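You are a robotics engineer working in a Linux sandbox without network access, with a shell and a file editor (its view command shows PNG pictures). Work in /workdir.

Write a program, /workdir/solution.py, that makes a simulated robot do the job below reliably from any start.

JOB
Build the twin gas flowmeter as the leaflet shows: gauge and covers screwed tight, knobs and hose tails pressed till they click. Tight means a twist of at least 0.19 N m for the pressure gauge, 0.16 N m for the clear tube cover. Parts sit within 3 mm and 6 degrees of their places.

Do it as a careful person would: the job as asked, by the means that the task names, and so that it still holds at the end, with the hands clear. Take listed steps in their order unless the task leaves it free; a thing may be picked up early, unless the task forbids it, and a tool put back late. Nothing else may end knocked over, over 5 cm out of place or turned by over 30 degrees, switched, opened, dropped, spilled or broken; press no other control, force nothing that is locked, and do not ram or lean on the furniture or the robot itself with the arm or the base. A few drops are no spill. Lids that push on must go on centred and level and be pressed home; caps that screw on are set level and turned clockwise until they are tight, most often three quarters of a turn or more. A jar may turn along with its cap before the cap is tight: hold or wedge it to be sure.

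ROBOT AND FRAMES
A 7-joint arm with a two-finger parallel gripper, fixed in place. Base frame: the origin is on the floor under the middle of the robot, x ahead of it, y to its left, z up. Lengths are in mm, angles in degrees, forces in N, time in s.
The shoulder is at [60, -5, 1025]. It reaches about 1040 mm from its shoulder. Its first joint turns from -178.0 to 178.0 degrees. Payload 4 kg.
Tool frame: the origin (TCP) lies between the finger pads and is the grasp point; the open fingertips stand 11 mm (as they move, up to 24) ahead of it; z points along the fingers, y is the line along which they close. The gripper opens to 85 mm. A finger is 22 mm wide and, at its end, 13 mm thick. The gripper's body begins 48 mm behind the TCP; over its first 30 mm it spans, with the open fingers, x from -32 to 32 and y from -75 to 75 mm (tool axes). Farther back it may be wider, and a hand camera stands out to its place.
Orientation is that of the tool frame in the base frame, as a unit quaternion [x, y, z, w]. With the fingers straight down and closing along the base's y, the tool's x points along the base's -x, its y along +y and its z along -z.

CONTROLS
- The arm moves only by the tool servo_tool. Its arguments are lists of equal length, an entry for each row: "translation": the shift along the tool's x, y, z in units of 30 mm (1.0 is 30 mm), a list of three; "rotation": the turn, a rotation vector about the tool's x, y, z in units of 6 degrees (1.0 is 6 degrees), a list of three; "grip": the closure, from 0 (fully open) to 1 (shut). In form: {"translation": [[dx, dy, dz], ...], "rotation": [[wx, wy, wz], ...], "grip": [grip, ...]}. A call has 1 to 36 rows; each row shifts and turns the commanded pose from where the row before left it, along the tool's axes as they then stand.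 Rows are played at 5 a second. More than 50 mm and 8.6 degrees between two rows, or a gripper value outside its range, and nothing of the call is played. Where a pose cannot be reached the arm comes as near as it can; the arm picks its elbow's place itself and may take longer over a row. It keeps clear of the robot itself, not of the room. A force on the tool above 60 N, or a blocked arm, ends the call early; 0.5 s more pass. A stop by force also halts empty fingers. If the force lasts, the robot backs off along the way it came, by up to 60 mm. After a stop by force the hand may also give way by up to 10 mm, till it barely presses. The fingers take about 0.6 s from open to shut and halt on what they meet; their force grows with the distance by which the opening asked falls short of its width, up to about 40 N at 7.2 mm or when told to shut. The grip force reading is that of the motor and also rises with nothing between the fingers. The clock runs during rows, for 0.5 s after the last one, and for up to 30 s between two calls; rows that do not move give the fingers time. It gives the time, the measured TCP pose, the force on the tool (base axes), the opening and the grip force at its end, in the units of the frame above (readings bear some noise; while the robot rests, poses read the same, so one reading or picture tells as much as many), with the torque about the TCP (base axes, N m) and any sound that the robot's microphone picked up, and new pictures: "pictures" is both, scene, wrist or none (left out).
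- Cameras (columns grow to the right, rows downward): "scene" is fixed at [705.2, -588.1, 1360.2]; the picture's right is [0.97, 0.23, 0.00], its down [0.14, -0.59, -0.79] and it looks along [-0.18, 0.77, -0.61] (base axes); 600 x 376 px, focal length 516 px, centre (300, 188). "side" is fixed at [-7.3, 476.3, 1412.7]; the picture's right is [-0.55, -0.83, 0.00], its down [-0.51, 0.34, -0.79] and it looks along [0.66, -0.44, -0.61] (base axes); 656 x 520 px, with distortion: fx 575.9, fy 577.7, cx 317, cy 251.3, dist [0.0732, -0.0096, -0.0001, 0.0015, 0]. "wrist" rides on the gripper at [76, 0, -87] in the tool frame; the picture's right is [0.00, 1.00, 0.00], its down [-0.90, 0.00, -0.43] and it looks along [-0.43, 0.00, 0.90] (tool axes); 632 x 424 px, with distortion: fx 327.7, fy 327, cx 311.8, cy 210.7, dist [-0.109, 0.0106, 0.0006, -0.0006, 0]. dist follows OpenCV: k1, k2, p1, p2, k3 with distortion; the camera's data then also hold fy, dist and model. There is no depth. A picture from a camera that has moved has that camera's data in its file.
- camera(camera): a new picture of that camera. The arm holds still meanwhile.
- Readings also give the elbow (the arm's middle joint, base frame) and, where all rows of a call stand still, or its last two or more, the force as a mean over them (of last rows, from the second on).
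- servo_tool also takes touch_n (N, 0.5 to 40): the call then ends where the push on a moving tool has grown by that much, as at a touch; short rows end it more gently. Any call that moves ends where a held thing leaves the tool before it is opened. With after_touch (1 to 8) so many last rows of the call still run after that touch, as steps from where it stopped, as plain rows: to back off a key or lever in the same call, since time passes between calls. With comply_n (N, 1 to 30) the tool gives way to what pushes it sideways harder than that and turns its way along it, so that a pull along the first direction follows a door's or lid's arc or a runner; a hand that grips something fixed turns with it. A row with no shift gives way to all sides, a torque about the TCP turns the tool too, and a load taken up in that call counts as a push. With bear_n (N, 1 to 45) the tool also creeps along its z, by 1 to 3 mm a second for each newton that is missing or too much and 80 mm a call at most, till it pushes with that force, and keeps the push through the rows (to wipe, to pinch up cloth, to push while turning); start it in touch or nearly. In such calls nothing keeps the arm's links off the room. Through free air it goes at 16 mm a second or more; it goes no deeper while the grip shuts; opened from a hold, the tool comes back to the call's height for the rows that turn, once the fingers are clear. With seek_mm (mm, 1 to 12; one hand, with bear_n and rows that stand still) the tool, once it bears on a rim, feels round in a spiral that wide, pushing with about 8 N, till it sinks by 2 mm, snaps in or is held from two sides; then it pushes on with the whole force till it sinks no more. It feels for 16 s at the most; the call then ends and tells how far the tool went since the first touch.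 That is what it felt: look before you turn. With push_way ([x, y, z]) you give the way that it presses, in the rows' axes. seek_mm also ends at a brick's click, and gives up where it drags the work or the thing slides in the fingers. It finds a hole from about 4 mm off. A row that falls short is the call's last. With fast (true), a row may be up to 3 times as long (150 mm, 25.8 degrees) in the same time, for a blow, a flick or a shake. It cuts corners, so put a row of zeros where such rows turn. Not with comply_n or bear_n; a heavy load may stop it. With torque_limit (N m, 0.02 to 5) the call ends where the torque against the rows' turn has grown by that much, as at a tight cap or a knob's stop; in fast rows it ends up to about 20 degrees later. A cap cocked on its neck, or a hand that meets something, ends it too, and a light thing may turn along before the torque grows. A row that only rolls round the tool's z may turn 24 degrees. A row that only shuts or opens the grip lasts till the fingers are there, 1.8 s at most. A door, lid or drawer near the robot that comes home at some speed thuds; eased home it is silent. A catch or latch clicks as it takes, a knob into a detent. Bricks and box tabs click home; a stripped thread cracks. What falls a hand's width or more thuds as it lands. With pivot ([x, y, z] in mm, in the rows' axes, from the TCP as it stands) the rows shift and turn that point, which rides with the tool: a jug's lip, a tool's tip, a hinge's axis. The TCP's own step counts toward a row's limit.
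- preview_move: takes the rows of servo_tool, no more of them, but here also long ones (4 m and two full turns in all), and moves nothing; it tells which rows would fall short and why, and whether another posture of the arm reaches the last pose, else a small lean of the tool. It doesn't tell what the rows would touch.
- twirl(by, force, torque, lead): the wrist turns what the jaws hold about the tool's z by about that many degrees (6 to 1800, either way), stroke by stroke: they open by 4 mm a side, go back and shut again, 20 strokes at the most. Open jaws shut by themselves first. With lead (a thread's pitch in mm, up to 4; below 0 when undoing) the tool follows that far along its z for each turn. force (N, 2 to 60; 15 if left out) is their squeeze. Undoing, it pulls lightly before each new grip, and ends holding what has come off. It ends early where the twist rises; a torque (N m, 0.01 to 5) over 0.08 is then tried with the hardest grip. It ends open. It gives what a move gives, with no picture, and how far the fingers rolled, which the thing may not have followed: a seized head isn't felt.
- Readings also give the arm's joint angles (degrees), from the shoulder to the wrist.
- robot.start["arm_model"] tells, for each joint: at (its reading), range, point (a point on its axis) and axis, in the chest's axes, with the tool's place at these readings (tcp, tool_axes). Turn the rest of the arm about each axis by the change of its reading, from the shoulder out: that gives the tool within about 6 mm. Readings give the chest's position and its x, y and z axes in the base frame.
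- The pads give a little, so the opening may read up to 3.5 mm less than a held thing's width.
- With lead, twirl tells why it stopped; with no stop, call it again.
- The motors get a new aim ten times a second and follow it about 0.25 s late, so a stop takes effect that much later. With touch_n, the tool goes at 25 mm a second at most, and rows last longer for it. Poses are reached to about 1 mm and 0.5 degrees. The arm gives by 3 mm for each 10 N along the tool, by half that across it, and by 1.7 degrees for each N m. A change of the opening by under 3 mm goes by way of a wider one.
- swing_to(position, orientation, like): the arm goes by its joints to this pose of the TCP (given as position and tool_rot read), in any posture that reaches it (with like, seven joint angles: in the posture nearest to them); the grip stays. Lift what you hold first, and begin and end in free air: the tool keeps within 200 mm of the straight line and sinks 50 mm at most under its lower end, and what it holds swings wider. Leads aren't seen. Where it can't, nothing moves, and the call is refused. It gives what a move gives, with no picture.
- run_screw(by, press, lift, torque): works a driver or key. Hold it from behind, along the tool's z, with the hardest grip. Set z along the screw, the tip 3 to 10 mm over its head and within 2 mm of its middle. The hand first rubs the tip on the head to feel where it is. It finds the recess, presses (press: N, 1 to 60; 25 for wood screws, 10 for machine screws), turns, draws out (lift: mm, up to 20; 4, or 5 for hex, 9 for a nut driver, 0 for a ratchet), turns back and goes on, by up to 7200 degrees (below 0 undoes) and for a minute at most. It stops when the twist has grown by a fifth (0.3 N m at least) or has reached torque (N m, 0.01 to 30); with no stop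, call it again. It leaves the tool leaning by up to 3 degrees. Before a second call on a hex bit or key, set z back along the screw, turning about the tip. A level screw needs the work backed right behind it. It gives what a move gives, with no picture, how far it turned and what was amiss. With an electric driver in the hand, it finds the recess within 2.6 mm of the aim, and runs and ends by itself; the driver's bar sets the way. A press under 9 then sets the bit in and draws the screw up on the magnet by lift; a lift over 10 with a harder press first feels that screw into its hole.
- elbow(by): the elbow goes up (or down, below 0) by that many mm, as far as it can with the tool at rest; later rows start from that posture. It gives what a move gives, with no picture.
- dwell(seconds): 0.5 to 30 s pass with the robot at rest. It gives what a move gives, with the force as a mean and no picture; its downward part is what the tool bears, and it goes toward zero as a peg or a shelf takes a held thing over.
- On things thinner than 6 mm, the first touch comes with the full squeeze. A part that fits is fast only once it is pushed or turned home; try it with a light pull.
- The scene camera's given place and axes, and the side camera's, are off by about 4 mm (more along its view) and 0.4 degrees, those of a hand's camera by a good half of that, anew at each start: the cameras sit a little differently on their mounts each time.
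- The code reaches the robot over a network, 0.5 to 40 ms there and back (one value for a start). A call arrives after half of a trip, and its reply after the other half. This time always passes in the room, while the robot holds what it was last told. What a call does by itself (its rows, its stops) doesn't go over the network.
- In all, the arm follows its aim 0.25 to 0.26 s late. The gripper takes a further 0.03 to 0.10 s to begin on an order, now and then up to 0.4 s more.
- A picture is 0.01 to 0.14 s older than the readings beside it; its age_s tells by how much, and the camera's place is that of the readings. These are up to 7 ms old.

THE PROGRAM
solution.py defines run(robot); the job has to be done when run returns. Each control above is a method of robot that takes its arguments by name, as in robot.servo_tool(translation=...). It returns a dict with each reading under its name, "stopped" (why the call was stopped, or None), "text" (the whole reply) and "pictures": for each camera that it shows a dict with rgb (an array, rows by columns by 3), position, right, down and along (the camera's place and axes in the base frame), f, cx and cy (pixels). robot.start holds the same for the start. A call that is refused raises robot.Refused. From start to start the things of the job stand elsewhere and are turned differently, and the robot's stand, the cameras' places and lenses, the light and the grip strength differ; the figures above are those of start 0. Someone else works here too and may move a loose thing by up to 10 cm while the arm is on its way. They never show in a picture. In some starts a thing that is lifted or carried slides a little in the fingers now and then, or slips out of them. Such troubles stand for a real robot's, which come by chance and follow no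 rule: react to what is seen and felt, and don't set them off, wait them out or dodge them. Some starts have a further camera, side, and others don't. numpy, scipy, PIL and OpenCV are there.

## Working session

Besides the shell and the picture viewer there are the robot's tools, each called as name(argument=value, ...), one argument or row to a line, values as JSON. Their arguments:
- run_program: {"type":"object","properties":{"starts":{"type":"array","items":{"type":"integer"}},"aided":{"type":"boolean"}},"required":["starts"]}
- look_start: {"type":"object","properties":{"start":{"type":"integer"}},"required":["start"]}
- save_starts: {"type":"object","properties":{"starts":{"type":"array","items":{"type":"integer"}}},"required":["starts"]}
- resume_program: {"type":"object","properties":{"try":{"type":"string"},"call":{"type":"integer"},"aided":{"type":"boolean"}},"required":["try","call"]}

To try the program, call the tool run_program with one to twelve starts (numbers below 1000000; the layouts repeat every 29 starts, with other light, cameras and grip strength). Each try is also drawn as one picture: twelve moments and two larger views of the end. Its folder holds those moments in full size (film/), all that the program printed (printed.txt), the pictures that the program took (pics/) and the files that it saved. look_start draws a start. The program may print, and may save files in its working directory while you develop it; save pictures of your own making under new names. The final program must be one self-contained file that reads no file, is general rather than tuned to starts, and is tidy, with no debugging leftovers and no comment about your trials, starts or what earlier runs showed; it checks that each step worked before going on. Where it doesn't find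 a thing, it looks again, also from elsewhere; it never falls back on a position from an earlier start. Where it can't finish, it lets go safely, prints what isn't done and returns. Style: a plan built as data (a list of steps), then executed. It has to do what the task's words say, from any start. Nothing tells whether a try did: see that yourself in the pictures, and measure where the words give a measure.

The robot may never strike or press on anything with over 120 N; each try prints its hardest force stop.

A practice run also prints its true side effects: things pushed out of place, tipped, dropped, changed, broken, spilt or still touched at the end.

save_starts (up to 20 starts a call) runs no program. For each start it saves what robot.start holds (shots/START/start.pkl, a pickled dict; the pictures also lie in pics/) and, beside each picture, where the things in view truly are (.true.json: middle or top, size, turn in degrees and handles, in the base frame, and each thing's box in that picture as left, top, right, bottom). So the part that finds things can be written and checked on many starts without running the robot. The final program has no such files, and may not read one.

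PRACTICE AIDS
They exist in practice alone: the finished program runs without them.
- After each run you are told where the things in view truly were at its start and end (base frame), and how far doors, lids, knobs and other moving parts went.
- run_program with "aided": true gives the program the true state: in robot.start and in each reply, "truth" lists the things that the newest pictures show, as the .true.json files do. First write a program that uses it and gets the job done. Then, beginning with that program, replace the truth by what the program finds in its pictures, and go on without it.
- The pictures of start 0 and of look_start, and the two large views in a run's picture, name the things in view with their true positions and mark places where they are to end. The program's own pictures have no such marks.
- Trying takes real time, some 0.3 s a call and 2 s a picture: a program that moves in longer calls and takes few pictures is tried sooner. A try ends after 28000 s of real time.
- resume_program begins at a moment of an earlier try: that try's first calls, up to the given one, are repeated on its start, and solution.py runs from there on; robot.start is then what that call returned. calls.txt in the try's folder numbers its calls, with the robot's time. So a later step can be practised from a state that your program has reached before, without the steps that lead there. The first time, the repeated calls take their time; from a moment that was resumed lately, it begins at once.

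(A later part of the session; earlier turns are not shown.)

```bash
cd /workdir; sed -n 960,1440p solution.py
```

```text
        standing = kind.mark - kind.sunk * (self.ground(GRID) == TABLE + TRAY_HEIGHT)
        size, clues = max(kind.height, kind.width), []
        if size < 30 or not fallen:
            clues += [(spot, kind.mark, 8) for spot in spots(kind.colour, standing, kind.width, 7 if fallen else 10)]
        if fallen:
            for colour in sorted({"brass" if kind is GAUGE else kind.colour, "new"} - {"white", "dark"}):
                clues += [(spot, kind.height / 2, 6 + size / 5) for spot in spots(colour, kind.radius, 1.3 * size, 3)]
            if kind is COVER:
                clues += [(spot, kind.mark, 12) for spot in spots(kind.colour, kind.radius, kind.width, 6)]
        for spot, height, reach in clues:
            near = [view for view in views if view.shows(spot + kind.radius * UP)]
            if near:
                yield self.recognise(near, kind, spot[:2], height, reach, fallen)[0]

    def is_over_table(self, point, margin):
        hull = cv2.convexHull(np.float32([known[:2] for known in self.firm]))
        return cv2.pointPolygonTest(hull, (float(point[0]), float(point[1])), True) > margin

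    def free_spots(self, part, obstacles):
        """Places on the table with room round them, handiest first."""
        spots = [lifted(xy, TABLE) for xy in GRID[::8, ::8].reshape(-1, 2) if self.is_over_table(xy, 10)]
        room = [min(obstacles.clearance(spot[None] + 10 * UP, table=False), 70) for spot in spots]
        cost = [norm(spot - part.pose.p) / 10 + abs(norm((spot - SHOULDER)[:2]) - 600) / 10 - space
                for spot, space in zip(spots, room)]
        return [spots[i] for i in np.argsort(cost) if room[i] > part.kind.radius + 15]


class Obstacles:
    """The things on the table as rounded boxes that reach down to it.

    Since nothing overhangs, the way straight up from a free pose is free as well.
    """

    def __init__(self, bench, without=(), open_at=None, also=(), floor=TABLE, off_card=3.0):
        rows = [(*pose.p[:2], bearing(pose.R[:, 0]), x, y, 0, top) for pose, x, y, top in bench.slabs()]
        posts = [(*bench.block.to_world([x, y, 0])[:2], 0, 0, 0, r, TABLE + top) for x, y, r, top in BLOCK_POSTS]
        for part in [part for part in bench.parts if part not in without] + list(also):
            kind = part.kind
            if part.slanting:
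                half = kind.height / 2 * norm(part.axis[:2]) + kind.radius * abs(part.axis[2])
                rows.append((*part.middle[:2], bearing(part.axis), half, kind.radius, 0,
                             part.pose.p[2] + lift_of(kind, -part.axis)))
            else:
                posts += [(*part.middle[:2], 0, 0, 0, r, max(part.at(a)[2], part.at(b)[2])) for r, a, b in kind.body]
        rows += [post for post in posts if open_at is None or norm(np.array(post[:2]) - open_at[:2]) > 6]
        self.boxes, self.leaflet, self.snags = np.array(rows, float), bench.leaflet, bench.snags
        self.floor, self.off_card = floor, off_card

    def squared_to(self, point):
        """The azimuths along and across the walls near a point."""
        walls = self.boxes[(self.boxes[:, 3] > 0) & (self.distances(lifted(point[None, :2], TABLE))[0] < 25), 2]
        return np.add.outer(np.unique(walls), np.arange(0, 360, 90)).ravel()

    def distances(self, points):
        x, y, azimuth, half_x, half_y, radius, top = self.boxes.T
        dx, dy = points[:, :1] - x, points[:, 1:2] - y
        along = abs(dx * cos(azimuth) + dy * sin(azimuth)) - half_x
        across = abs(dy * cos(azimuth) - dx * sin(azimuth)) - half_y
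        return corner_distance(corner_distance(along, across) - radius, 3 * (points[:, 2:] - top))

    def clearance(self, points, table=True):
        """Least distance from the points to anything; height counts threefold, being known better."""
        least = 3 * (points[:, 2].min() - self.floor) if table else 200.0
        if self.leaflet:
            local = self.leaflet[0].to_local(points)
            beside, above = abs(local[:, 0]) - self.leaflet[1], points[:, 2] - TABLE - 300
            least = min(least, np.max([local[:, 2] - self.off_card, beside, above], 0).min())
        points = points[points[:, 2] < self.boxes[:, 6].max() + 30]
        return min(least, self.distances(points).min(initial=90.0))


def corner_distance(a, b):
    return np.hypot(np.maximum(a, 0), np.maximum(b, 0)) + np.minimum(np.maximum(a, b), 0)


# ---------------------------------------------------------------- choosing grips, viewpoints and paths

LOOK_MARGIN, TRAVEL_MARGIN, FINGER_MARGIN, SNUG_MARGIN, BRUSHING_MARGIN = 12.0, 15.0, 2.5, 0.8, -1.5
WIDE_PLAY, RELEASE_PLAY, SNUG_PLAY = 13.0, 7.0, 4.0
HANDY_REACH = 790.0
SKEWS = (90, 20, -20, 40, -40, 65, -65)     # angles to a lying part at which it may be taken in a tight place


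@dataclass
class Transfer:
    """How a part is taken and where it is put."""
    pick: Pose
    place: Pose
    opening: float
    width: float
    sweep: tuple = (0, 0)   # how far the hand may turn from `place` about the part, either way
    give: float = 0.0       # how much narrower than `width` the part gets if the fingers square it

    def leeway(self, pose):
        """How far the hand may still turn from a pose: clockwise, and back."""
        low, high = self.sweep
        angle = wrapped(azimuth_of(pose.R) - azimuth_of(self.place.R) - (low + high) / 2)
        return (high - low) / 2 + angle, (high - low) / 2 - angle


def foot_in_hand(kind, axis, stretch, width, floors, asides=range(-14, 15), overhang=0.0):
    """Where a part's foot should be in the tool frame for the longest hold, and that hold's length.

    `axis` is the part's in the tool frame. The middle of the `stretch` that may be held comes to one of `asides`
    from the pads' middle. `floors` pairs each tilt that the tool will have with the height that the pads must
    then keep over the part's lowest point. A hold may lie past the pads' ends by `overhang`.
    """
    (low, high), tip = stretch, fingertip(width)
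    middles = np.array([(x, 0, tip - depth) for x in asides for depth in np.arange(-6, 24, 0.5)])
    feet = middles - (low + high) / 2 * axis
    spine = feet[:, None] + np.linspace(0, kind.height, 12)[:, None] * axis
    allowed = ((abs(spine[..., 0]) > 22) | (spine[..., 2] > tip - PAD_LENGTH - 8)).all(1)       # clear of the links
    for tilt, floor in floors:
        up = tool_up(tilt)
        lowest = min(np.array([side * PAD_HALF_WIDTH, 0, tip]) @ up for side in (1, -1))
        allowed &= lowest - feet @ up + lift_of(kind, np.array([norm(np.cross(axis, up)), 0, axis @ up])) >= floor
    half, along = (high - low) / 2, axis
    if abs(axis[1]) > 0.7:
        half, along = min(kind.body[0][0], kind.body[-1][0]), tool_up(floors[0][0])
    line = middles[:, None] + np.arange(0.25 - half, half, 0.5)[:, None] * along
    inside = (ramp(PAD_HALF_WIDTH - abs(line[..., 0]), 0, 4) * ramp(tip + overhang - line[..., 2], 0, 1)
              * ramp(line[..., 2] - tip + PAD_LENGTH - 8, 0, 1))
    hold = inside.sum(1) / 2 * allowed
    centring = abs((line[..., 0] * inside).sum(1) / (inside.sum(1) + 1e-9)) + abs(tip - 11 - middles[:, 2]) / 4
    best = (np.minimum(hold, 24) - 0.05 * centring).argmax()
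    return feet[best], hold[best]


def strain(pose, points, obstacles, headroom, margin=FINGER_MARGIN):
    """How awkward a pose of the hand is; infinite where it is not to be had."""
    free = min(ease(pose), ease(pose.raised(headroom)))
    room = obstacles.clearance(pose.to_world(points)) if free > 0 else -1
    snags = sum(norm(pose.p - snag.p) < 12 and abs(pose.R[:, 1] @ snag.R[:, 1]) > 0.9 for snag in obstacles.snags)
    if room < margin or snags > 1:
        return np.inf
    return max(0, 8 - room) ** 2 / 5 + max(0, 20 - free) / 10 + 10 * snags


def round_about(point, step):
    return bearing(point - SHOULDER) + np.arange(-180, 181, step)


def holding(foot, azimuth, tilt, foot_in_tool):
    R = attitude(azimuth, tilt)
    return Pose(foot - R @ foot_in_tool, R)


def easiest(poses, *conditions):
    costs = [strain(pose, *conditions) for pose in poses]
    costs = [cost + abs(joints_for(pose)[6]) / 300 if cost < np.inf else cost for cost, pose in zip(costs, poses)]
    return min(costs), poses[int(np.argmin(costs))]


def cheapest(options):
    return min(options, key=lambda option: option[0])


def best_pick(part, azimuths, tilt, foot, width, obstacles, margin=FINGER_MARGIN):
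    """The cost, the pose and the opening of the easiest way to get the fingers round a part."""
    poses, options = [holding(part.pose.p, azimuth, tilt, foot) for azimuth in azimuths], []
    for play in (WIDE_PLAY, RELEASE_PLAY, SNUG_PLAY)[:2 + (margin < FINGER_MARGIN)]:
        opening = min(width + play, FULL_GAP)
        cost, pose = easiest(poses, hand_points(width, opening), obstacles, 30, margin)
        options.append((cost + 25 / play - 25 / WIDE_PLAY, pose, opening))
    return cheapest(options)


def best_sweep(poses, points, obstacles, headroom, travel):
    """Of poses round a screwed part, the widest free run and the pose in it at which to set the part on."""
    labels, count = ndimage.label([strain(pose, points, obstacles, travel) < 5 for pose in poses])
    if not count:
        return np.inf, None, None
    run = np.flatnonzero(labels == np.bincount(labels[labels > 0]).argmax())
    cost, place = easiest([poses[i] for i in run], points, obstacles, headroom)
    at, span = poses.index(place), 10 * (len(run) - 1)
    return cost + 400 / min(span + 1, 200), place, (10 * (run[0] - at), 10 * (run[-1] - at))


def approach_height(kind):
    """How far above its seat a part's foot is clear of everything fitted before it, even if it has slid down."""
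    top = STOPPER.seat[2] + STOPPER.height - kind.seat[2] if kind is COVER else kind.travel
    return top + max(14, kind.slack + 3)


def plan_fitting(bench, part, side):
    """The best way to take an upright part to its seat, or None."""
    kind, seat = part.kind, bench.seat(part.kind, side)
    at_pick, at_seat = Obstacles(bench, [part], part.pose.p), Obstacles(bench, [part], seat)
    headroom, points = approach_height(kind), hand_points(kind.width + RELEASE_PLAY)
    if kind is FLOAT:
        seat, headroom = bench.mouth(kind, side) - kind.pad_floor * UP, 20
    best, least, steepest = None, np.inf, 60
    for tilt, spare in product(range(0, 61, 5), (0, 3, 6)):
        foot, hold = foot_in_hand(kind, tool_up(tilt), kind.band, kind.width, [(tilt, kind.pad_floor + spare)])
        cost = tilt / 15 + 25 / max(hold, 0.1)
        if hold < 4 or cost >= least or tilt > steepest:
            continue
        poses = [holding(seat, azimuth, tilt, foot) for azimuth in round_about(seat, 10)]
        at_place, place, sweep = (best_sweep(poses, points, at_seat, headroom, kind.travel) if kind.twist
                                  else (*easiest(poses, points, at_seat, headroom), (0, 0)))
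        if cost + at_place < least:
            steepest = min(steepest, max(tilt + 15, 45))
            at_start, pick, opening = best_pick(part, round_about(part.pose.p, 15), tilt, foot, kind.width, at_pick)
            if cost + at_place + at_start < least:
                best, least = Transfer(pick, place, opening, kind.width, sweep), cost + at_place + at_start
    return best


def can_be_stood_up(part, obstacles):
    """Whether there is room to take a lying part with the hand tilted far enough to set it upright."""
    poses = [Pose(lifted(part.middle[:2], TABLE + 29), attitude(bearing(part.axis) + back, tilt))
             for back, tilt in ((180, 55), (0, -35))]
    return (obstacles.clearance(part.surface(), table=False) > 15
            and easiest(poses, hand_points(part.kind.width + WIDE_PLAY), obstacles, 30)[0] < 2)


def plan_set_down(held, width, tilt, spots, obstacles):
    """The cost and the pose of the best way to put a held part on one of the spots, with the tool at `tilt`."""
    kind, points, best = held.kind, hand_points(min(width + WIDE_PLAY, FULL_GAP)), (np.inf, None)
    for count, spot in enumerate(spots[:150:3]):
        poses = []
        for azimuth in round_about(spot, 15):
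            rest = Part(kind, resting(kind, attitude(azimuth, tilt) @ held.axis, spot[:2], TABLE, kind.height / 2))
            if not rest.slanting or can_be_stood_up(rest, obstacles):
                pose = holding(rest.pose.p, azimuth, tilt, held.pose.p)
                poses.append(pose.raised(max(0, TABLE + 2.5 - pose.to_world(points)[:, 2].min())))
        if poses:
            best = cheapest([best, easiest(poses, points, obstacles, 40)])
        if best[0] < 1.5 + count / 4:
            break
    return best


def ways_to_take(part, obstacles, snug):
    """Sets of azimuths from which the hand can close on a part, with the stretch that it holds and the width."""
    kind, (radius, *stretch) = part.kind, part.kind.bulk
    if part.upright and kind.clear:
        stretch = kind.band
    if not part.slanting:
        return [(np.r_[round_about(part.pose.p, 20), obstacles.squared_to(part.middle)], stretch, 2 * radius)]
    ways = [([bearing(part.axis) + side], stretch, 2 * radius) for side in range(0, 360, 30 if part.cocked else 180)]
    for skew in SKEWS if snug and abs(part.axis[2]) < 0.3 else ():
        across, along = abs(cos(skew)), abs(sin(skew))
        width = min(2 * kind.radius * across + kind.height * along, 2 * (kind.radius + PAD_HALF_WIDTH * along) / across)
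        if width + SNUG_PLAY <= FULL_GAP and (skew == 90 or kind.height * along < 30):
            ways += [([bearing(part.axis) + skew + side], (0, kind.height), width) for side in (0, 180)]
    return ways


def picks_for_turning(part, slants, obstacles, margin):
    """Ways to take a part so that it can be put down at one of `slants` from upright, with their costs."""
    kind, snug = part.kind, margin < FINGER_MARGIN
    floors = (1.2, 3, 7, BLOCK_SLABS[0][2] + 1, TRAY_HEIGHT + 1) if snug else (1.5, 3, 6, 9)
    asides = ([0], [-4], [4], [-7], [7], [-9], [9], [-14], [14]) if snug else (range(-14, 15),)
    for (azimuths, stretch, width), tilt in product(ways_to_take(part, obstacles, snug), range(-40, 61, 5)):
        axis = attitude(azimuths[0], tilt).T @ part.axis
        endwise, askew = abs(axis[1]) > 0.95, 0.2 < abs(axis[1]) <= 0.95
        afters = [wrapped(lean_of(axis) - slant) for slant in slants]
        afters = [max(tilt, 0)] if endwise else [tilt] if askew and not part.cocked else afters
        afters = [after for after in afters if -42 < after < 62 and not (snug and abs(after - tilt) > 55)]
        handy = [azimuth for azimuth in azimuths if ease(Pose(part.middle + 15 * UP, attitude(azimuth, tilt))) > -8]
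        for after, floor, aside in product(afters if handy else (), floors, asides[:1] if askew else asides):
            limits = [(tilt, floor), (after, -1.5 if kind is FLOAT else min(floor, 2.5))]
            foot, hold = foot_in_hand(kind, axis, stretch, width, limits, aside, snug * kind.radius / 7)
            if hold > 3:
                cost, pick, opening = best_pick(part, handy, tilt, foot, width, obstacles, margin)
                cost += 25 / hold + (abs(tilt) + abs(after)) / 30 + snug * abs(aside[0]) / 5 + 6 * askew
                if cost < np.inf:
                    yield cost, pick, opening, width, after, askew * (width - min(2 * kind.bulk[0], kind.height))


def plan_turning(bench, part, slants, margin, without=()):
    """The best way to take a part and put it down in the open at one of `slants` from upright, or None."""
    obstacles = Obstacles(bench, [part, *without])
    picks = sorted(picks_for_turning(part, slants, obstacles, margin), key=lambda option: option[0])
    spots = bench.free_spots(part, obstacles) if picks else []
    best, least = None, np.inf
    for cost, pick, opening, width, after, give in picks[:8]:
        if cost < least - 1:
            at_place, place = plan_set_down(part.gripped(pick), width, after, spots, obstacles)
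            if cost + at_place < least:
                best, least = Transfer(pick, place, opening, width, give=give), cost + at_place
    return best


def ways_out(bench, part):
    """Level shifts by which a part can slide out into the open."""
    obstacles, surface = Obstacles(bench, [part]), part.surface() + UP
    least = min(obstacles.clearance(surface, table=False), 0) - 1
    for azimuth in np.r_[obstacles.squared_to(part.middle), np.arange(0, 360, 30)]:
        for shift in np.arange(10, 300, 10)[:, None] * heading(azimuth):
            room = obstacles.clearance(surface + shift, table=False)
            if room < least or not bench.is_over_table(part.middle + shift, -25):
                break
            if room > 20 and norm(shift) > 25 and norm((part.middle + shift - SHOULDER)[:2]) < HANDY_REACH:
                yield shift
                break


def plan_nudge(bench, part):
    """Where the shut fingers begin and end a push that slides a part towards the open, and its shift; or None."""
    points, obstacles, on_the_way = hand_points(0), Obstacles(bench), Obstacles(bench, [part])
    azimuths, options = np.r_[round_about(part.middle, 20), on_the_way.squared_to(part.middle)], []
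    for shift, azimuth, tilt in product(ways_out(bench, part), azimuths, range(0, 46, 15)):
        way, R = unit(shift), attitude(azimuth, tilt)
        rear = part.middle + way * ((part.surface() - part.middle) @ way).min()
        for behind, aside in product((19, 35), (0, 6, -6, 11, -11)):
            tip = rear - behind * way + aside * np.cross(UP, way)
            start = Pose(lifted(tip[:2], part.bottom + 2 + PAD_HALF_WIDTH * sin(tilt)) - fingertip(0) * R[:, 2], R)
            cost = norm(shift) / 40 + abs(aside) / 4 + tilt / 20 + strain(start, points, obstacles, 30, SNUG_MARGIN)
            if cost < np.inf:
                pushes = list(takewhile(lambda push: strain(start.shifted((behind - 12 + push) * way), points,
                                                            on_the_way, 30, SNUG_MARGIN) < np.inf,
                                        np.arange(0, norm(shift) + 1, 10)))
                if len(pushes) > 1:
                    options.append((cost + (norm(shift) - pushes[-1]) / 3, start,
                                    start.shifted((behind - 12 + pushes[-1]) * way), pushes[-1] * way))
    return cheapest(options)[1:] if options else None


def viewpoint(target, wish, distance, obstacles, screens, unlike=None, slant=0.0):
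    """A free pose, turned as nearly like `wish` as may be, from which the camera has `target` in plain sight.

    If it can be, the line of sight is at least `slant` from the vertical and well away from that of the view `unlike`.
    """
    options = []
    for R in [wish] + [attitude(azimuth, tilt) for azimuth in round_about(target, 20) for tilt in range(-30, 61, 10)]:
        sight = R @ CAMERA_AXES @ unit(np.array([0, -0.1, 1]))
        apart = np.degrees(np.arccos(min(sight @ unit(target - unlike.camera().p), 1))) if unlike else 90
        hidden = screens.clearance(target - np.arange(15, 160, 5)[:, None] * sight) < 8
        cost = norm(spin_of(wish.T @ R)) + 12 * (max(0, slant - slant_of(-sight)) + max(0, 35 - apart)) + 400 * hidden
        options += [(cost + further, Pose(target - (distance + further) * sight - R @ CAMERA_AT, R))
                    for further in (0, 20, 45, 80, 130)]
    for _, pose in sorted(options, key=lambda option: option[0]):
        if (ease(pose) > 3 and joints_for(pose)[5] > 28
                and obstacles.clearance(pose.to_world(hand_points(FULL_GAP))) > LOOK_MARGIN):
            return pose
    raise Setback("there is no place to look from")


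def straight(start, goal, step):
    """Poses along the straight way, close enough together for one row each."""
    about = spin_of(start.R.T @ goal.R)
    count = 1 + int(max(norm(goal.p - start.p) / step, norm(about) / 8))
    return [Pose(start.p + (goal.p - start.p) * i / count, start.R @ spin(about * i / count))
            for i in range(1, count + 1)]


def between(start, goal):
    """Poses along the joints' straight way, close enough together for one row each."""
    a, b = joints_for(start), joints_for(goal)
    count = 1 + int(max(norm(goal.p - start.p) / 25, abs(a - b).max() / 6, norm(spin_of(start.R.T @ goal.R)) / 6))
    return [pose_for(a + (b - a) * i / count) for i in range(1, count + 1)]


def route(start, goal, obstacles, hand, held):
    """The lowest free way up, across and down for the hand's points and a held part: its two corners, or None."""
    load, slack = (held.surface(), held.kind.slack) if held else (np.zeros((0, 3)), 0)

    def room(pose):
        return obstacles.clearance(np.vstack([pose.to_world(hand), pose.to_world(load) - slack * UP]))

    def climbs(low, high):
        least = min(room(low) - 0.5, 5)
        return all(room(within_reach(low.raised(rise))) > least for rise in np.arange(10, high.p[2] - low.p[2], 10))

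    for level in np.arange(min(start.p[2], goal.p[2]), TABLE + 440, 12):
        first, last = (within_reach(pose.raised(max(0, level - pose.p[2]))) for pose in (start, goal))
        if (all(room(pose) > TRAVEL_MARGIN for pose in [first, last] + between(first, last))
                and climbs(start, first) and climbs(goal, last)):
            return first, last
    return None


# ---------------------------------------------------------------- moving the arm

class Arm:
    """Moves that are reckoned from the measured pose, the latest readings, and what the hand holds."""

    def __init__(self, robot):
        self.robot, self.optics = robot, Optics()
        self.opening, self.clicked = FULL_GAP, False
        self.held, self.width = None, 0.0       # the part in the hand, posed in the tool frame, and its width
        self.read(robot.start)

    def read(self, reply):
        self.pose = Pose(np.array(reply["position"], float), Rotation.from_quat(reply["tool_rot"]).as_matrix())
        self.gap, self.joints = reply["finger_gap"], np.array(reply["joint angles"])
        self.force = np.array(reply.get("mean force", reply["contact_force"]), float)
        self.torque, self.stopped = np.array(reply["ft_torque"], float), reply.get("stopped")
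        self.clicked |= any(sound in str(reply.get("heard")) for sound in ("snap", "click"))
        if self.held and self.gap < 0.4 * min(self.width, 2 * self.held.kind.radius):
            name, self.held = self.held.kind.name, None
            raise Setback(f"the {name} slipped out of the fingers")

    @property
    def foot(self):
        """Where the held part's foot is, unless it has slid."""
        return self.pose.to_world(self.held.pose.p)

    def follow(self, poses, **limits):
        """Goes through poses, a row to each; tells whether it got to the end."""
        path = [self.pose]
        for pose in poses:
            path += straight(path[-1], pose, 45)
        steps = list(zip(path, path[1:]))
        for first in range(0, len(steps), 36):
            rows = steps[first:first + 36]
            self.read(self.robot.servo_tool(
                translation=[(a.to_local(b.p) / 30).tolist() for a, b in rows],
                rotation=[(spin_of(a.R.T @ b.R) / 6).tolist() for a, b in rows],
                grip=[float(np.clip(1 - self.opening / FULL_GAP, 0, 1))] * len(rows), **limits))
            if self.stopped:
                return False
        return True

    def move(self, goal, step=20.0, rest=0, **limits):
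        return self.follow(straight(self.pose, goal, step) + [goal] * rest, **limits)

    def lift(self, by, step, **limits):
        return self.move(self.pose.raised(by), step, **limits)

    def set_fingers(self, opening):
        self.opening = min(opening, FULL_GAP)
        self.follow([self.pose] * 3)

    def glide(self, point, target, heights, touch):
        """Brings a point of the tool down on `target` by way of heights over it; False if it meets something."""
        return all(self.move(self.pose.shifted(target + height * UP - self.pose.to_world(point)), 2.5, touch_n=touch)
                   for height in heights)

    def rise(self):
        self.lift(20, 8)
        self.move(aloft(self.pose))

    def swing(self, goal):
        """Goes to a pose by way of free air, and gets the arm into its usual posture there."""
        self.rise()
        for drawn_in in (0, 40, 90):
            over = aloft(goal).shifted(-drawn_in * heading(bearing(wrist_of(goal))))
            try:
                self.read(self.robot.swing_to(position=over.p.tolist(), like=joints_for(over).tolist(),
                                              orientation=Rotation.from_matrix(over.R).as_quat().tolist()))
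            except self.robot.Refused:
                self.follow(between(self.pose, aloft(pose_for(joints_for(self.pose) * [1, 1, 1, 1, 0.5, 1, 0.5]))))
                continue
            self.follow(straight(self.pose, aloft(goal), 20) + straight(aloft(goal), goal, 20))
            return
        raise Setback("the arm finds no way")

    def in_posture(self):
        return abs(self.joints[2]) < 45 and self.joints[5] > 10 and abs(self.joints[6] - joints_for(self.pose)[6]) < 35

    def straighten(self):
        """Puts the elbow back on top."""
        if abs(self.joints[2]) > 25:
            self.read(self.robot.elbow(by=150))

    def travel(self, goal, obstacles, opening=None):
        """Takes the hand and its load to a free pose, and sets the fingers on the way."""
        hand = hand_points(round(self.gap), round(opening or self.gap))
        corners = route(self.pose, goal, obstacles, hand, self.held)
        if corners is None:
            raise Setback("there is no free way for the hand")
        first, last = corners
        arrived = norm(first.p - self.pose.p) < 1 or self.move(first)
        self.opening = opening or self.opening
        if not (arrived and self.follow(between(self.pose, last) + [last])):
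            raise Setback(f"the move was cut short ({self.stopped})")
        self.straighten()
        if norm(self.pose.p - last.p) > 10 or norm(spin_of(self.pose.R.T @ last.R)) > 4 or not self.in_posture():
            self.swing(last)
        if norm(self.pose.p - last.p) > 2.5 and norm(goal.p - last.p) > 1:
            self.move(last)
        if not self.move(goal, 15):
            raise Setback(f"the move was cut short ({self.stopped})")

    def look(self):
        picture = self.robot.camera(camera="wrist")["pictures"]["wrist"]
        return View(picture, self.pose.p, self.gap, self.optics)
```

```bash
cd /workdir; sed -n 1440,1931p solution.py
```

```text
# ---------------------------------------------------------------- looking round

SURVEY = [(560, azimuth, 90, 15) for azimuth in range(-6, 80, 14)] + [(700, azimuth, 0, 30) for azimuth in (48, 28, 8)]
WIDER_SURVEY = ([(760, azimuth, 0, 30) for azimuth in range(-20, 90, 18)]
                + [(480, azimuth, -90, 15) for azimuth in range(90, -30, -20)])


def survey_pose(radius, azimuth, side, tilt):
    R = attitude(azimuth + side, tilt)
    return Pose(lifted((SHOULDER + radius * heading(azimuth))[:2], TABLE + 430) - R @ CAMERA_AT, R)


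class Lookout:
    """Keeps the bench up to date with the hand camera."""

    def __init__(self, arm, bench):
        self.arm, self.bench = arm, bench
        self.first_views = []

    def sweep(self, stations):
        """Pictures from high above."""
        arm, views = self.arm, []
        for pose in (survey_pose(*station) for station in stations):
            if views:
                arm.follow(between(arm.pose, pose) + [pose])
                arm.straighten()
            else:
                arm.rise()
                arm.opening = FULL_GAP
                arm.swing(pose)
            views.append(arm.look())
        return views

    def look_at(self, target, wish, distance=165, subject=(), **wishes):
        obstacles = Obstacles(self.bench, also=subject, floor=self.bench.safe_level())
        pose = viewpoint(target, wish, distance, obstacles, Obstacles(self.bench, subject, target), **wishes)
        self.arm.travel(pose, obstacles, FULL_GAP)
        return self.arm.look()

    def two_looks(self, part, target, wish, distance, slant=0.0):
        first = self.look_at(target, wish, distance, [part], slant=slant)
        return [first, self.look_at(target, first.tool.R, distance, [part], slant=slant, unlike=first)]

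    def survey(self):
        """Finds the block, the tray, the leaflet and the parts, and learns the camera's mount on the block."""
        bench, views = self.bench, []
        bench.parts = []
        for stations in (SURVEY, WIDER_SURVEY):
            views += self.sweep(stations)
            self.arm.optics.white = white_of([view.rgb for view in views[:7]])
            bench.block, bench.leaflet = find_block(views), find_leaflet(views)
            if bench.block and bench.leaflet:
                break
        if not bench.block:
            raise Setback("the block is not in sight")
        self.first_views = views[:len(SURVEY)]
        self.calibrate(views)
        views += self.views_of_block()
        self.calibrate(views)
        bench.tray, bench.leaflet = find_tray(views), find_leaflet(views) or bench.leaflet
        self.find_missing(views, trusting=True)
        bench.note_table()

    def views_of_block(self):
        middle = self.bench.block.to_world([0, 0, 40])
        radial = bearing(middle - SHOULDER)
        wishes = ((100, 10, 200), (50, 10, 240), (0, 0, 200), (0, 45, 210), (-50, 10, 240), (-100, 10, 200))
        return [self.look_at(middle, attitude(radial + side, tilt), distance) for side, tilt, distance in wishes]

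    def calibrate(self, views):
        bench = self.bench
        bench.block = adjust(views, block_outline, bench.block, (5, 5, 0, 0, 0, 3, 2, 2, 2, 0.3, 0.3, 0.3),
                             windows=(16, 8, 4, 3, 2, 1.5, 1.5))
        if agreement(views, block_outline, bench.block)[0] < 0.5:
            raise Setback("the block does not match its pictures")

    def take_stock(self):
        """Sees whether everything is still where it was, and forgets the parts that are not; gives its views."""
        bench, views = self.bench, self.sweep(SURVEY)
        for view, earlier in zip(views, self.first_views):
            view.compare(earlier)
        bench.tray = find_tray(views) or bench.tray
        bench.parts = [part for part in bench.parts if part.side or still_there(views, part)]
        block = find_block(views)
        block = block and adjust(views, block_outline, block, (5, 5, 0, 0, 0, 3), windows=(4, 2.5, 1.5, 1.5))
        if block and norm(block.to_world(np.eye(3) * 100) - bench.block.to_world(np.eye(3) * 100)).max() > 1.5:
            bench.move_block(block)
            bench.move_block(adjust(self.views_of_block(), block_outline, block, (5, 5, 0, 0, 0, 3),
                                    windows=(8, 4, 3, 2, 1.5, 1.5)))
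        return views

    def check_column(self, side):
        """Sees whether the top part over a seal cup is still there, and forgets those that have come off."""
        bench = self.bench
        if bench.fitted(COVER, side) or any(bench.is_at_seat(part, side) for part in bench.loose()):
            return
        for part in filter(None, (bench.fitted(kind, side) for kind in (STOPPER, FLOAT, TUBE))):
            if self.inspect(part.kind, side):
                return
            bench.parts.remove(part)

    def find_missing(self, views, trusting=False):
        """Accounts for every part, looking closer and from elsewhere as needed; the tall ones come first."""
        bench, doubts = self.bench, []
        for breadth in (1, 3):
            if breadth > 1 and bench.missing():
                views = self.sweep(WIDER_SURVEY)
            for fallen in (False, True):
                for kind in sorted(bench.missing(), key=lambda kind: -kind.height):
                    fits = bench.candidates(views, kind, fallen, breadth)
                    doubts += self.search(kind, fits, fallen, trusting and not fallen and kind is not STOPPER)
        for part, score in sorted(doubts, key=lambda fit: -fit[1]):
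            if part.kind in bench.missing() and score > plausible(part.kind) and bench.has_room_for(part):
                bench.parts.append(part)
        if bench.missing():
            raise Setback("not in sight: " + ", ".join(kind.name for kind in bench.missing()))

    def search(self, kind, fits, fallen, trusting):
        """Goes through the likeliest places of a kind of part until all are found; gives the doubtful fits."""
        bench, studied, doubts = self.bench, [], []
        for part, score in sorted(fits, key=lambda fit: -fit[1]):
            if kind not in bench.missing() or len(studied) == 4 or score < (LIKELY if fallen else 2 * LIKELY):
                break
            if bench.has_room_for(part) and all(norm(part.middle - place) > 8 for place in studied):
                studied.append(part.middle)
                if not (trusting and score > SURE):
                    part, score = self.study(part)
                if score > convincing(kind) and bench.has_room_for(part):
                    bench.parts.append(part)
                else:
                    doubts.append((part, score))
        return doubts

    def study(self, guess):
        """Tells from two sides how a part rests near a guessed place, and the merit of that fit."""
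        kind, middle = guess.kind, guess.middle
        views = self.two_looks(guess, middle, attitude(bearing(middle - SHOULDER), 15), 160 + kind.height / 2)
        fits = self.bench.recognise(views, kind, middle[:2], kind.height / 2, 8 + kind.height / 10, True)
        leaning = [settle(views, part, loose=True) for part, _ in fits[:3] if part.slanting]
        fits += [(part, merit(views, part) - 0.06) for part in leaning if part.bottom > TABLE - 1.5]
        return max(fits, key=lambda fit: fit[1])

    def sight(self, part, wish):
        """Takes a close look at a loose part just before it is taken, and a second one if there is any doubt."""
        kind, target = part.kind, part.at(part.kind.mark)
        views = [self.look_at(target, wish, subject=[part])]
        self.bench.parts.remove(part)
        found = refind(views, part)
        if merit(views, found) < plausible(kind) or norm(found.middle - part.middle) > 1.5:
            views.append(self.look_at(target, wish, subject=[part], unlike=views[0]))
            found = refind(views, part)
        if merit(views, found) < plausible(kind):
            raise Setback(f"the {kind.name} is no longer where it was")
        part.pose = found.pose
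        self.bench.parts.append(part)

    def inspect(self, kind, side):
        """Looks at a seat from two sides; gives the part that is on it, as it stands, or None."""
        home = Part(kind, Pose(self.bench.seat(kind, side), np.eye(3)))
        reach = 0 if kind is FLOAT else kind.travel
        views = self.two_looks(Part(kind, home.pose.raised(reach)), home.at(kind.mark), self.arm.pose.R, 165, 35)
        if kind is FLOAT:
            return home if holds_float(views, home.pose.p) else None
        return fit_on_seat(views, home)


# ---------------------------------------------------------------- the work

PITCH = 1.5
SLIDE = 10.0            # a part that has slid further than this in the fingers is not turned
ATTEMPTS = 7            # at any one step
ANY_SLANT = (0, 90, -90, 180)
TURNINGS = (((0,), FINGER_MARGIN), ((90, -90), FINGER_MARGIN), (ANY_SLANT, SNUG_MARGIN))    # slants to reach; room
FEELING = [radius * heading(azimuth) for radius, step in ((0, 360), (1.2, 60), (2.4, 45), (0, 360))
           for azimuth in range(0, 360, step)]


class Job:
    """The handling of the parts."""

    def __init__(self, robot):
        self.arm, self.bench = Arm(robot), Bench()
        self.lookout = Lookout(self.arm, self.bench)

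    def has_done(self, step):
        return bool(self.bench.fitted(step.kind, step.side) if step.kind else self.bench.firm)

    def survey(self, *_):
        self.lookout.survey()

    # -- taking and putting down

    def take(self, part, plan):
        """Looks at a part, plans with `plan` how to move it, and closes the fingers on it; None if there is no way."""
        arm, kind, transfer = self.arm, part.kind, plan()
        if transfer:
            self.lookout.sight(part, transfer.pick.R)
            transfer = plan()
        if not transfer:
            return None
        arm.travel(transfer.pick.raised(35), Obstacles(self.bench), transfer.opening)
        self.bench.parts.remove(part)
        arm.glide(np.zeros(3), transfer.pick.p, (15, 6, 2, 0), 5)
        if arm.pose.p[2] > transfer.pick.p[2] + 2.5:
            self.bench.snags.append(transfer.pick)
            raise Setback(f"the fingers met something beside the {kind.name}")
        arm.set_fingers(0)
        if not -4.5 - transfer.give < arm.gap - transfer.width < 3:
            arm.set_fingers(transfer.opening)
            raise Setback(f"the fingers did not close on the {kind.name}")
        self.bench.snags.clear()
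        arm.held, arm.width = part.gripped(arm.pose), transfer.width
        return transfer

    def carry(self, goal):
        self.arm.lift(16 + self.arm.held.kind.sunk, 6)
        self.arm.travel(goal, Obstacles(self.bench))

    def let_go(self, play=RELEASE_PLAY):
        """Opens the fingers and takes them off the part; gives the part as it was left."""
        arm = self.arm
        part, arm.held = arm.held.carried(arm.pose), None
        arm.set_fingers(arm.width + play)
        arm.lift(30, 8)
        return part

    def put_down(self, place):
        self.carry(place.raised(12 + self.arm.held.kind.slack))
        self.arm.glide(np.zeros(3), place.p, (5, -6), 2)
        return self.let_go(WIDE_PLAY)

    def nudge(self, part, start, end, shift):
        """Slides a part along with the shut fingers; gives it as it is then expected to be."""
        arm = self.arm
        arm.travel(start.raised(35), Obstacles(self.bench), 1.0)
        self.bench.parts.remove(part)
        if arm.glide(np.zeros(3), start.p, (15, 6, 2, 0), 4):
            arm.move(end, 3, touch_n=2.5)
        arm.move(arm.pose.shifted(-4 * unit(shift)), 4)
        arm.lift(30, 8)
        return Part(part.kind, part.pose.shifted(shift))

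    def find_again(self, part):
        found, score = self.lookout.study(part)
        if score < convincing(part.kind):
            raise Setback(f"the {part.kind.name} did not stay where it was put")
        self.bench.parts.append(found)
        return found

    def set_out(self, part, slants, margin):
        """Moves a part into the open so that it rests at one of `slants`; None if there is no way."""
        transfer = self.take(part, lambda: plan_turning(self.bench, part, slants, margin))
        return transfer and self.find_again(self.put_down(transfer.place))

    def turn_over(self, part, make_room=True):
        """Brings a part a step nearer to standing upright in the open; gives it as it then rests."""
        bench = self.bench
        for turning in TURNINGS:
            if moved := self.set_out(part, *turning):
                return moved
        others = [other for other in bench.loose() if other is not part and norm(other.middle - part.middle) < 130]
        others = sorted(others, key=lambda other: norm((other.middle - part.middle)[:2]) - other.kind.height / 2)[:3]
        if make_room and others and plan_turning(bench, part, *TURNINGS[-1], without=others):
            self.turn_over(others[0], make_room=False)
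            return part
        if push := plan_nudge(bench, part):
            before, part = part.middle, self.find_again(self.nudge(part, *push))
            if norm(part.middle - before) > 4:
                return part
            bench.snags.append(push[0])
        if moved := self.set_out(part, ANY_SLANT, BRUSHING_MARGIN):
            return moved
        raise Setback(f"the {part.kind.name} cannot be reached")

    def bring(self, kind, side):
        """Takes a loose part of a kind, standing it up first if need be, and holds it over or on its seat."""
        bench = self.bench
        seat, twin = bench.seat(kind, side), bench.seat(kind, -side)
        part = max(bench.loose(kind), key=lambda p: (norm((p.middle - seat)[:2]) < 2 * kind.radius, p.upright,
                                                     norm(p.pose.p - twin) - norm(p.pose.p - seat)))
        for _ in range(9):
            transfer = self.take(part, lambda: plan_fitting(bench, part, side)) if part.upright else None
            if transfer:
                if not bench.is_at_seat(part, side):
                    self.carry(self.presenting(seat + approach_height(kind) * UP, transfer.place))
                return transfer
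            part = self.turn_over(part)
        raise Setback(f"the {kind.name} cannot be brought to the block")

    def presenting(self, foot, like):
        """The pose, turned like another, that has the held part upright with its foot at `foot`."""
        held = self.arm.held
        return holding(foot, azimuth_of(like.R), lean_of(held.axis), held.pose.p)

    # -- fitting

    def lower(self, mouth, rim, touch):
        """Brings the held part's foot down to just over the height `rim`; False if it meets something."""
        arm = self.arm
        heights = np.r_[np.arange(arm.foot[2] - rim - 25, 14, -25), 9, 6, 3.5, 1.5]
        return arm.glide(arm.held.pose.p, lifted(mouth[:2], rim), heights[heights < arm.foot[2] - rim], touch)

    def press(self, level, force):
        """Pushes the held part's foot down towards a height, with about this force at the most."""
        return self.arm.lift(level - self.arm.foot[2], 1.25, touch_n=force)

    def enter(self, mouth, depth, light, firm):
        """Pushes the held part into its seat by up to `depth`, feeling round if it lands on the rim.

        A firm push waits until the part has begun to go in, since on the rim it would swing the part in the fingers.
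        """
        arm, kind, rim, bottom = self.arm, self.arm.held.kind, mouth[2], mouth[2] - depth
        arm.clicked, enough = False, 3.0
        for offset in FEELING:
            if self.lower(mouth + offset, rim, light):
                self.press(bottom, light)
            if arm.foot[2] > rim - 3:
                enough = min(kind.travel, depth) - 2.5
            if firm and arm.foot[2] < rim - 1:
                self.press(bottom, firm)
            if kind.clicks and not arm.clicked and arm.foot[2] < rim - 4.5:
                self.press(bottom, 1.5 * firm)
            if arm.clicked if kind.clicks else arm.foot[2] < rim - enough:
                return
            rim = max(rim, arm.foot[2])
            if not arm.lift(min(depth, 13), 2, touch_n=5):
                self.press(bottom, firm or light)
                return
        raise Setback(f"the {kind.name} does not go in")

    def confirm(self, kind, side, run_down=False):
        """Lets go, looks whether the part sits in its place, and notes it as fitted.

        A part that has been `run_down` its whole thread is known to be at the right height.
        """
        self.let_go()
        seat, part = self.bench.seat(kind, side), self.lookout.inspect(kind, side)
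        if not (part and norm((part.pose.p - seat)[:2]) <= 3 and slant_of(part.axis) <= 6
                and (run_down or part.pose.p[2] <= seat[2] + 2.5)):
            raise Setback(f"the {kind.name} does not sit in its place")
        self.bench.parts.append(Part(kind, Pose(seat, np.eye(3)), side))

    def push_in(self, kind, side):
        """Presses a part into or onto its seat."""
        self.bring(kind, side)
        self.enter(self.bench.mouth(kind, side), kind.travel + 10, light=4, firm=12)
        self.confirm(kind, side)

    def drop_in(self, kind, side):
        """Sets a float into the mouth of its tube and lets it slide down."""
        self.bring(kind, side)
        self.enter(self.bench.mouth(kind, side), kind.pad_floor - 1.5, light=2.5, firm=0)
        self.confirm(kind, side)

    def screw_on(self, kind, side):
        """Sets a part on its thread and turns it clockwise, stroke by stroke, until it is tight."""
        arm, mouth = self.arm, self.bench.mouth(kind, side)
        transfer = self.bring(kind, side)
        self.start_thread(mouth, transfer)
        (low, high), rim, turned = transfer.sweep, min(arm.foot[2], mouth[2]), 0.0
        start, left = self.presenting(lifted(mouth[:2], rim), transfer.place), kind.travel + rim - mouth[2]
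        for _ in range(3 + int(360 * (kind.travel / PITCH + 3) / max(high - low, 10))):
            span = transfer.leeway(arm.pose)[0]
            tight = not self.stroke(mouth, span) and self.tighten(mouth, transfer)
            unused = transfer.leeway(arm.pose)[0]
            turned += span - unused
            if tight:
                return self.confirm(kind, side, PITCH * turned / 360 > kind.travel - 2)
            arm.set_fingers(kind.width + RELEASE_PLAY + 2)
            level = start.raised(-min(PITCH * turned / 360, left))
            back = [level.turned(a, mouth) for a in np.linspace(low + unused, high, 2 + int((high - low) / 7.5))]
            arm.follow(back)
            arm.move(back[-1])
            arm.set_fingers(0)
        raise Setback(f"the {kind.name} does not get tight")

    def start_thread(self, mouth, transfer):
        """Sets the held part on its thread and turns it a little, feeling round until it holds against a light pull."""
        arm, kind, aim = self.arm, self.arm.held.kind, mouth
        for offset in FEELING[1:]:
            if self.lower(aim, mouth[2], 3) and self.press(mouth[2] - kind.travel - 3, 3):
                raise Setback(f"the {kind.name} meets no thread")
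            push = arm.force * [1, 1, 0]
            way = 1.5 * unit(push) * (norm(push) > 2.5)
            if arm.foot[2] < mouth[2] + SLIDE:
                back = min(transfer.leeway(arm.pose)[1], 30)
                arm.follow([arm.pose.turned(a, mouth) for a in np.linspace(0, back, 6)])
                self.stroke(mouth, min(transfer.leeway(arm.pose)[0], 40))
            aim = arm.foot + way if way.any() else mouth + offset
            if not arm.move(arm.pose.shifted(way + 6 * UP), 2, touch_n=4) and arm.foot[2] < mouth[2] + SLIDE:
                return
        raise Setback(f"the {kind.name} does not catch its thread")

    def stroke(self, centre, span):
        """Turns the held part clockwise by `span`, bearing on it lightly; False if the torque rises before that."""
        arm = self.arm
        arm.lift(-1.5, 2)
        swept = np.linspace(0, span, 2 + int(abs(span) / 7))[1:]
        return arm.follow([arm.pose.turned(-a, centre).raised(-PITCH * a / 360) for a in swept], torque_limit=0.12)

    def tighten(self, centre, transfer):
        """Creeps on clockwise while it can; tells whether the torque has stayed well above what counts as tight."""
        arm, twist, firm = self.arm, self.arm.held.kind.twist, 0
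        for _ in range(20):
            if transfer.leeway(arm.pose)[0] < 0:
                break
            arm.move(arm.pose.turned(-1.5, centre), rest=2)
            if norm(arm.force[:2]) > 8:
                break
            torque = arm.torque[2] + np.cross(arm.pose.p - centre, arm.force)[2] / 1000
            firm = firm + 1 if torque > twist + 0.08 else 0
            if firm >= 3 or torque > 2.6 * twist:
                return True
        return False

    # -- after a setback

    def empty_hand(self):
        """Puts down what the hand holds, or leaves it where it is fast, and lifts the hand clear."""
        arm = self.arm
        if arm.held and not arm.lift(15, 3, touch_n=5):
            self.let_go()
        if arm.held:
            tilts = sorted((wrapped(lean_of(arm.held.axis) - slant) for slant in ANY_SLANT),
                           key=lambda tilt: abs(tilt - lean_of(arm.pose.R[2])))
            obstacles = Obstacles(self.bench)
            spots = self.bench.free_spots(arm.held.carried(arm.pose), obstacles)
            place = plan_set_down(arm.held, arm.width, tilts[0], spots, obstacles)[1]
            if not place:
                raise Setback(f"there is no room to put the {arm.held.kind.name} down")
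            self.put_down(place)
        arm.rise()

    def recover(self, plan):
        """Gets back to knowing where everything is; a part that has ended up on its seat is taken on from there."""
        bench = self.bench
        self.empty_hand()
        if not bench.firm:
            return
        views = self.lookout.take_stock()
        step = next(step for step in plan if not self.has_done(step))
        part = step.kind in bench.missing() and self.lookout.inspect(step.kind, step.side)
        if part:
            pose = Pose(part.pose.p, np.eye(3)) if part.upright else part.pose
            bench.parts.append(Part(part.kind, pose, step.side if part.kind is FLOAT else 0))
        for side in (-1, 1):
            self.lookout.check_column(side)
        self.lookout.find_missing(views)


@dataclass(frozen=True)
class Step:
    words: str
    action: callable
    kind: Kind = None
    side: int = 1


PLAN = [Step("find the block and the parts", Job.survey),
        Step("screw the pressure gauge tight", Job.screw_on, GAUGE)] + [
    Step(words.format(which), action, kind, side)
    for words, action, kind in (("press the {} valve knob till it clicks", Job.push_in, KNOB),
                                ("press the {} hose tail till it clicks", Job.push_in, TAIL),
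                                ("seat the {} seal cup", Job.push_in, CUP),
                                ("stand the {} scale tube in its cup", Job.push_in, TUBE),
                                ("drop the {} float into its tube", Job.drop_in, FLOAT),
                                ("put the stopper on the {} tube", Job.push_in, STOPPER),
                                ("screw the {} tube cover tight", Job.screw_on, COVER))
    for which, side in (("left", -1), ("right", 1))]


def run(robot):
    job, setbacks, upset = Job(robot), Counter(), False
    while (due := [step for step in PLAN if not job.has_done(step)]) and setbacks[due[0]] < ATTEMPTS:
        step = due[0]
        try:
            if upset:
                job.recover(PLAN)
            else:
                step.action(job, step.kind, step.side)
            upset = False
        except (Setback, robot.Refused) as setback:
            print(f"{step.words}: {setback}")
            setbacks[step] += 1
            upset = True
    for _ in range(2):
        with suppress(Setback, robot.Refused):
            job.empty_hand()
            break
    print("Not done: " + "; ".join(step.words for step in due) if due else "The flowmeter is built.")
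```

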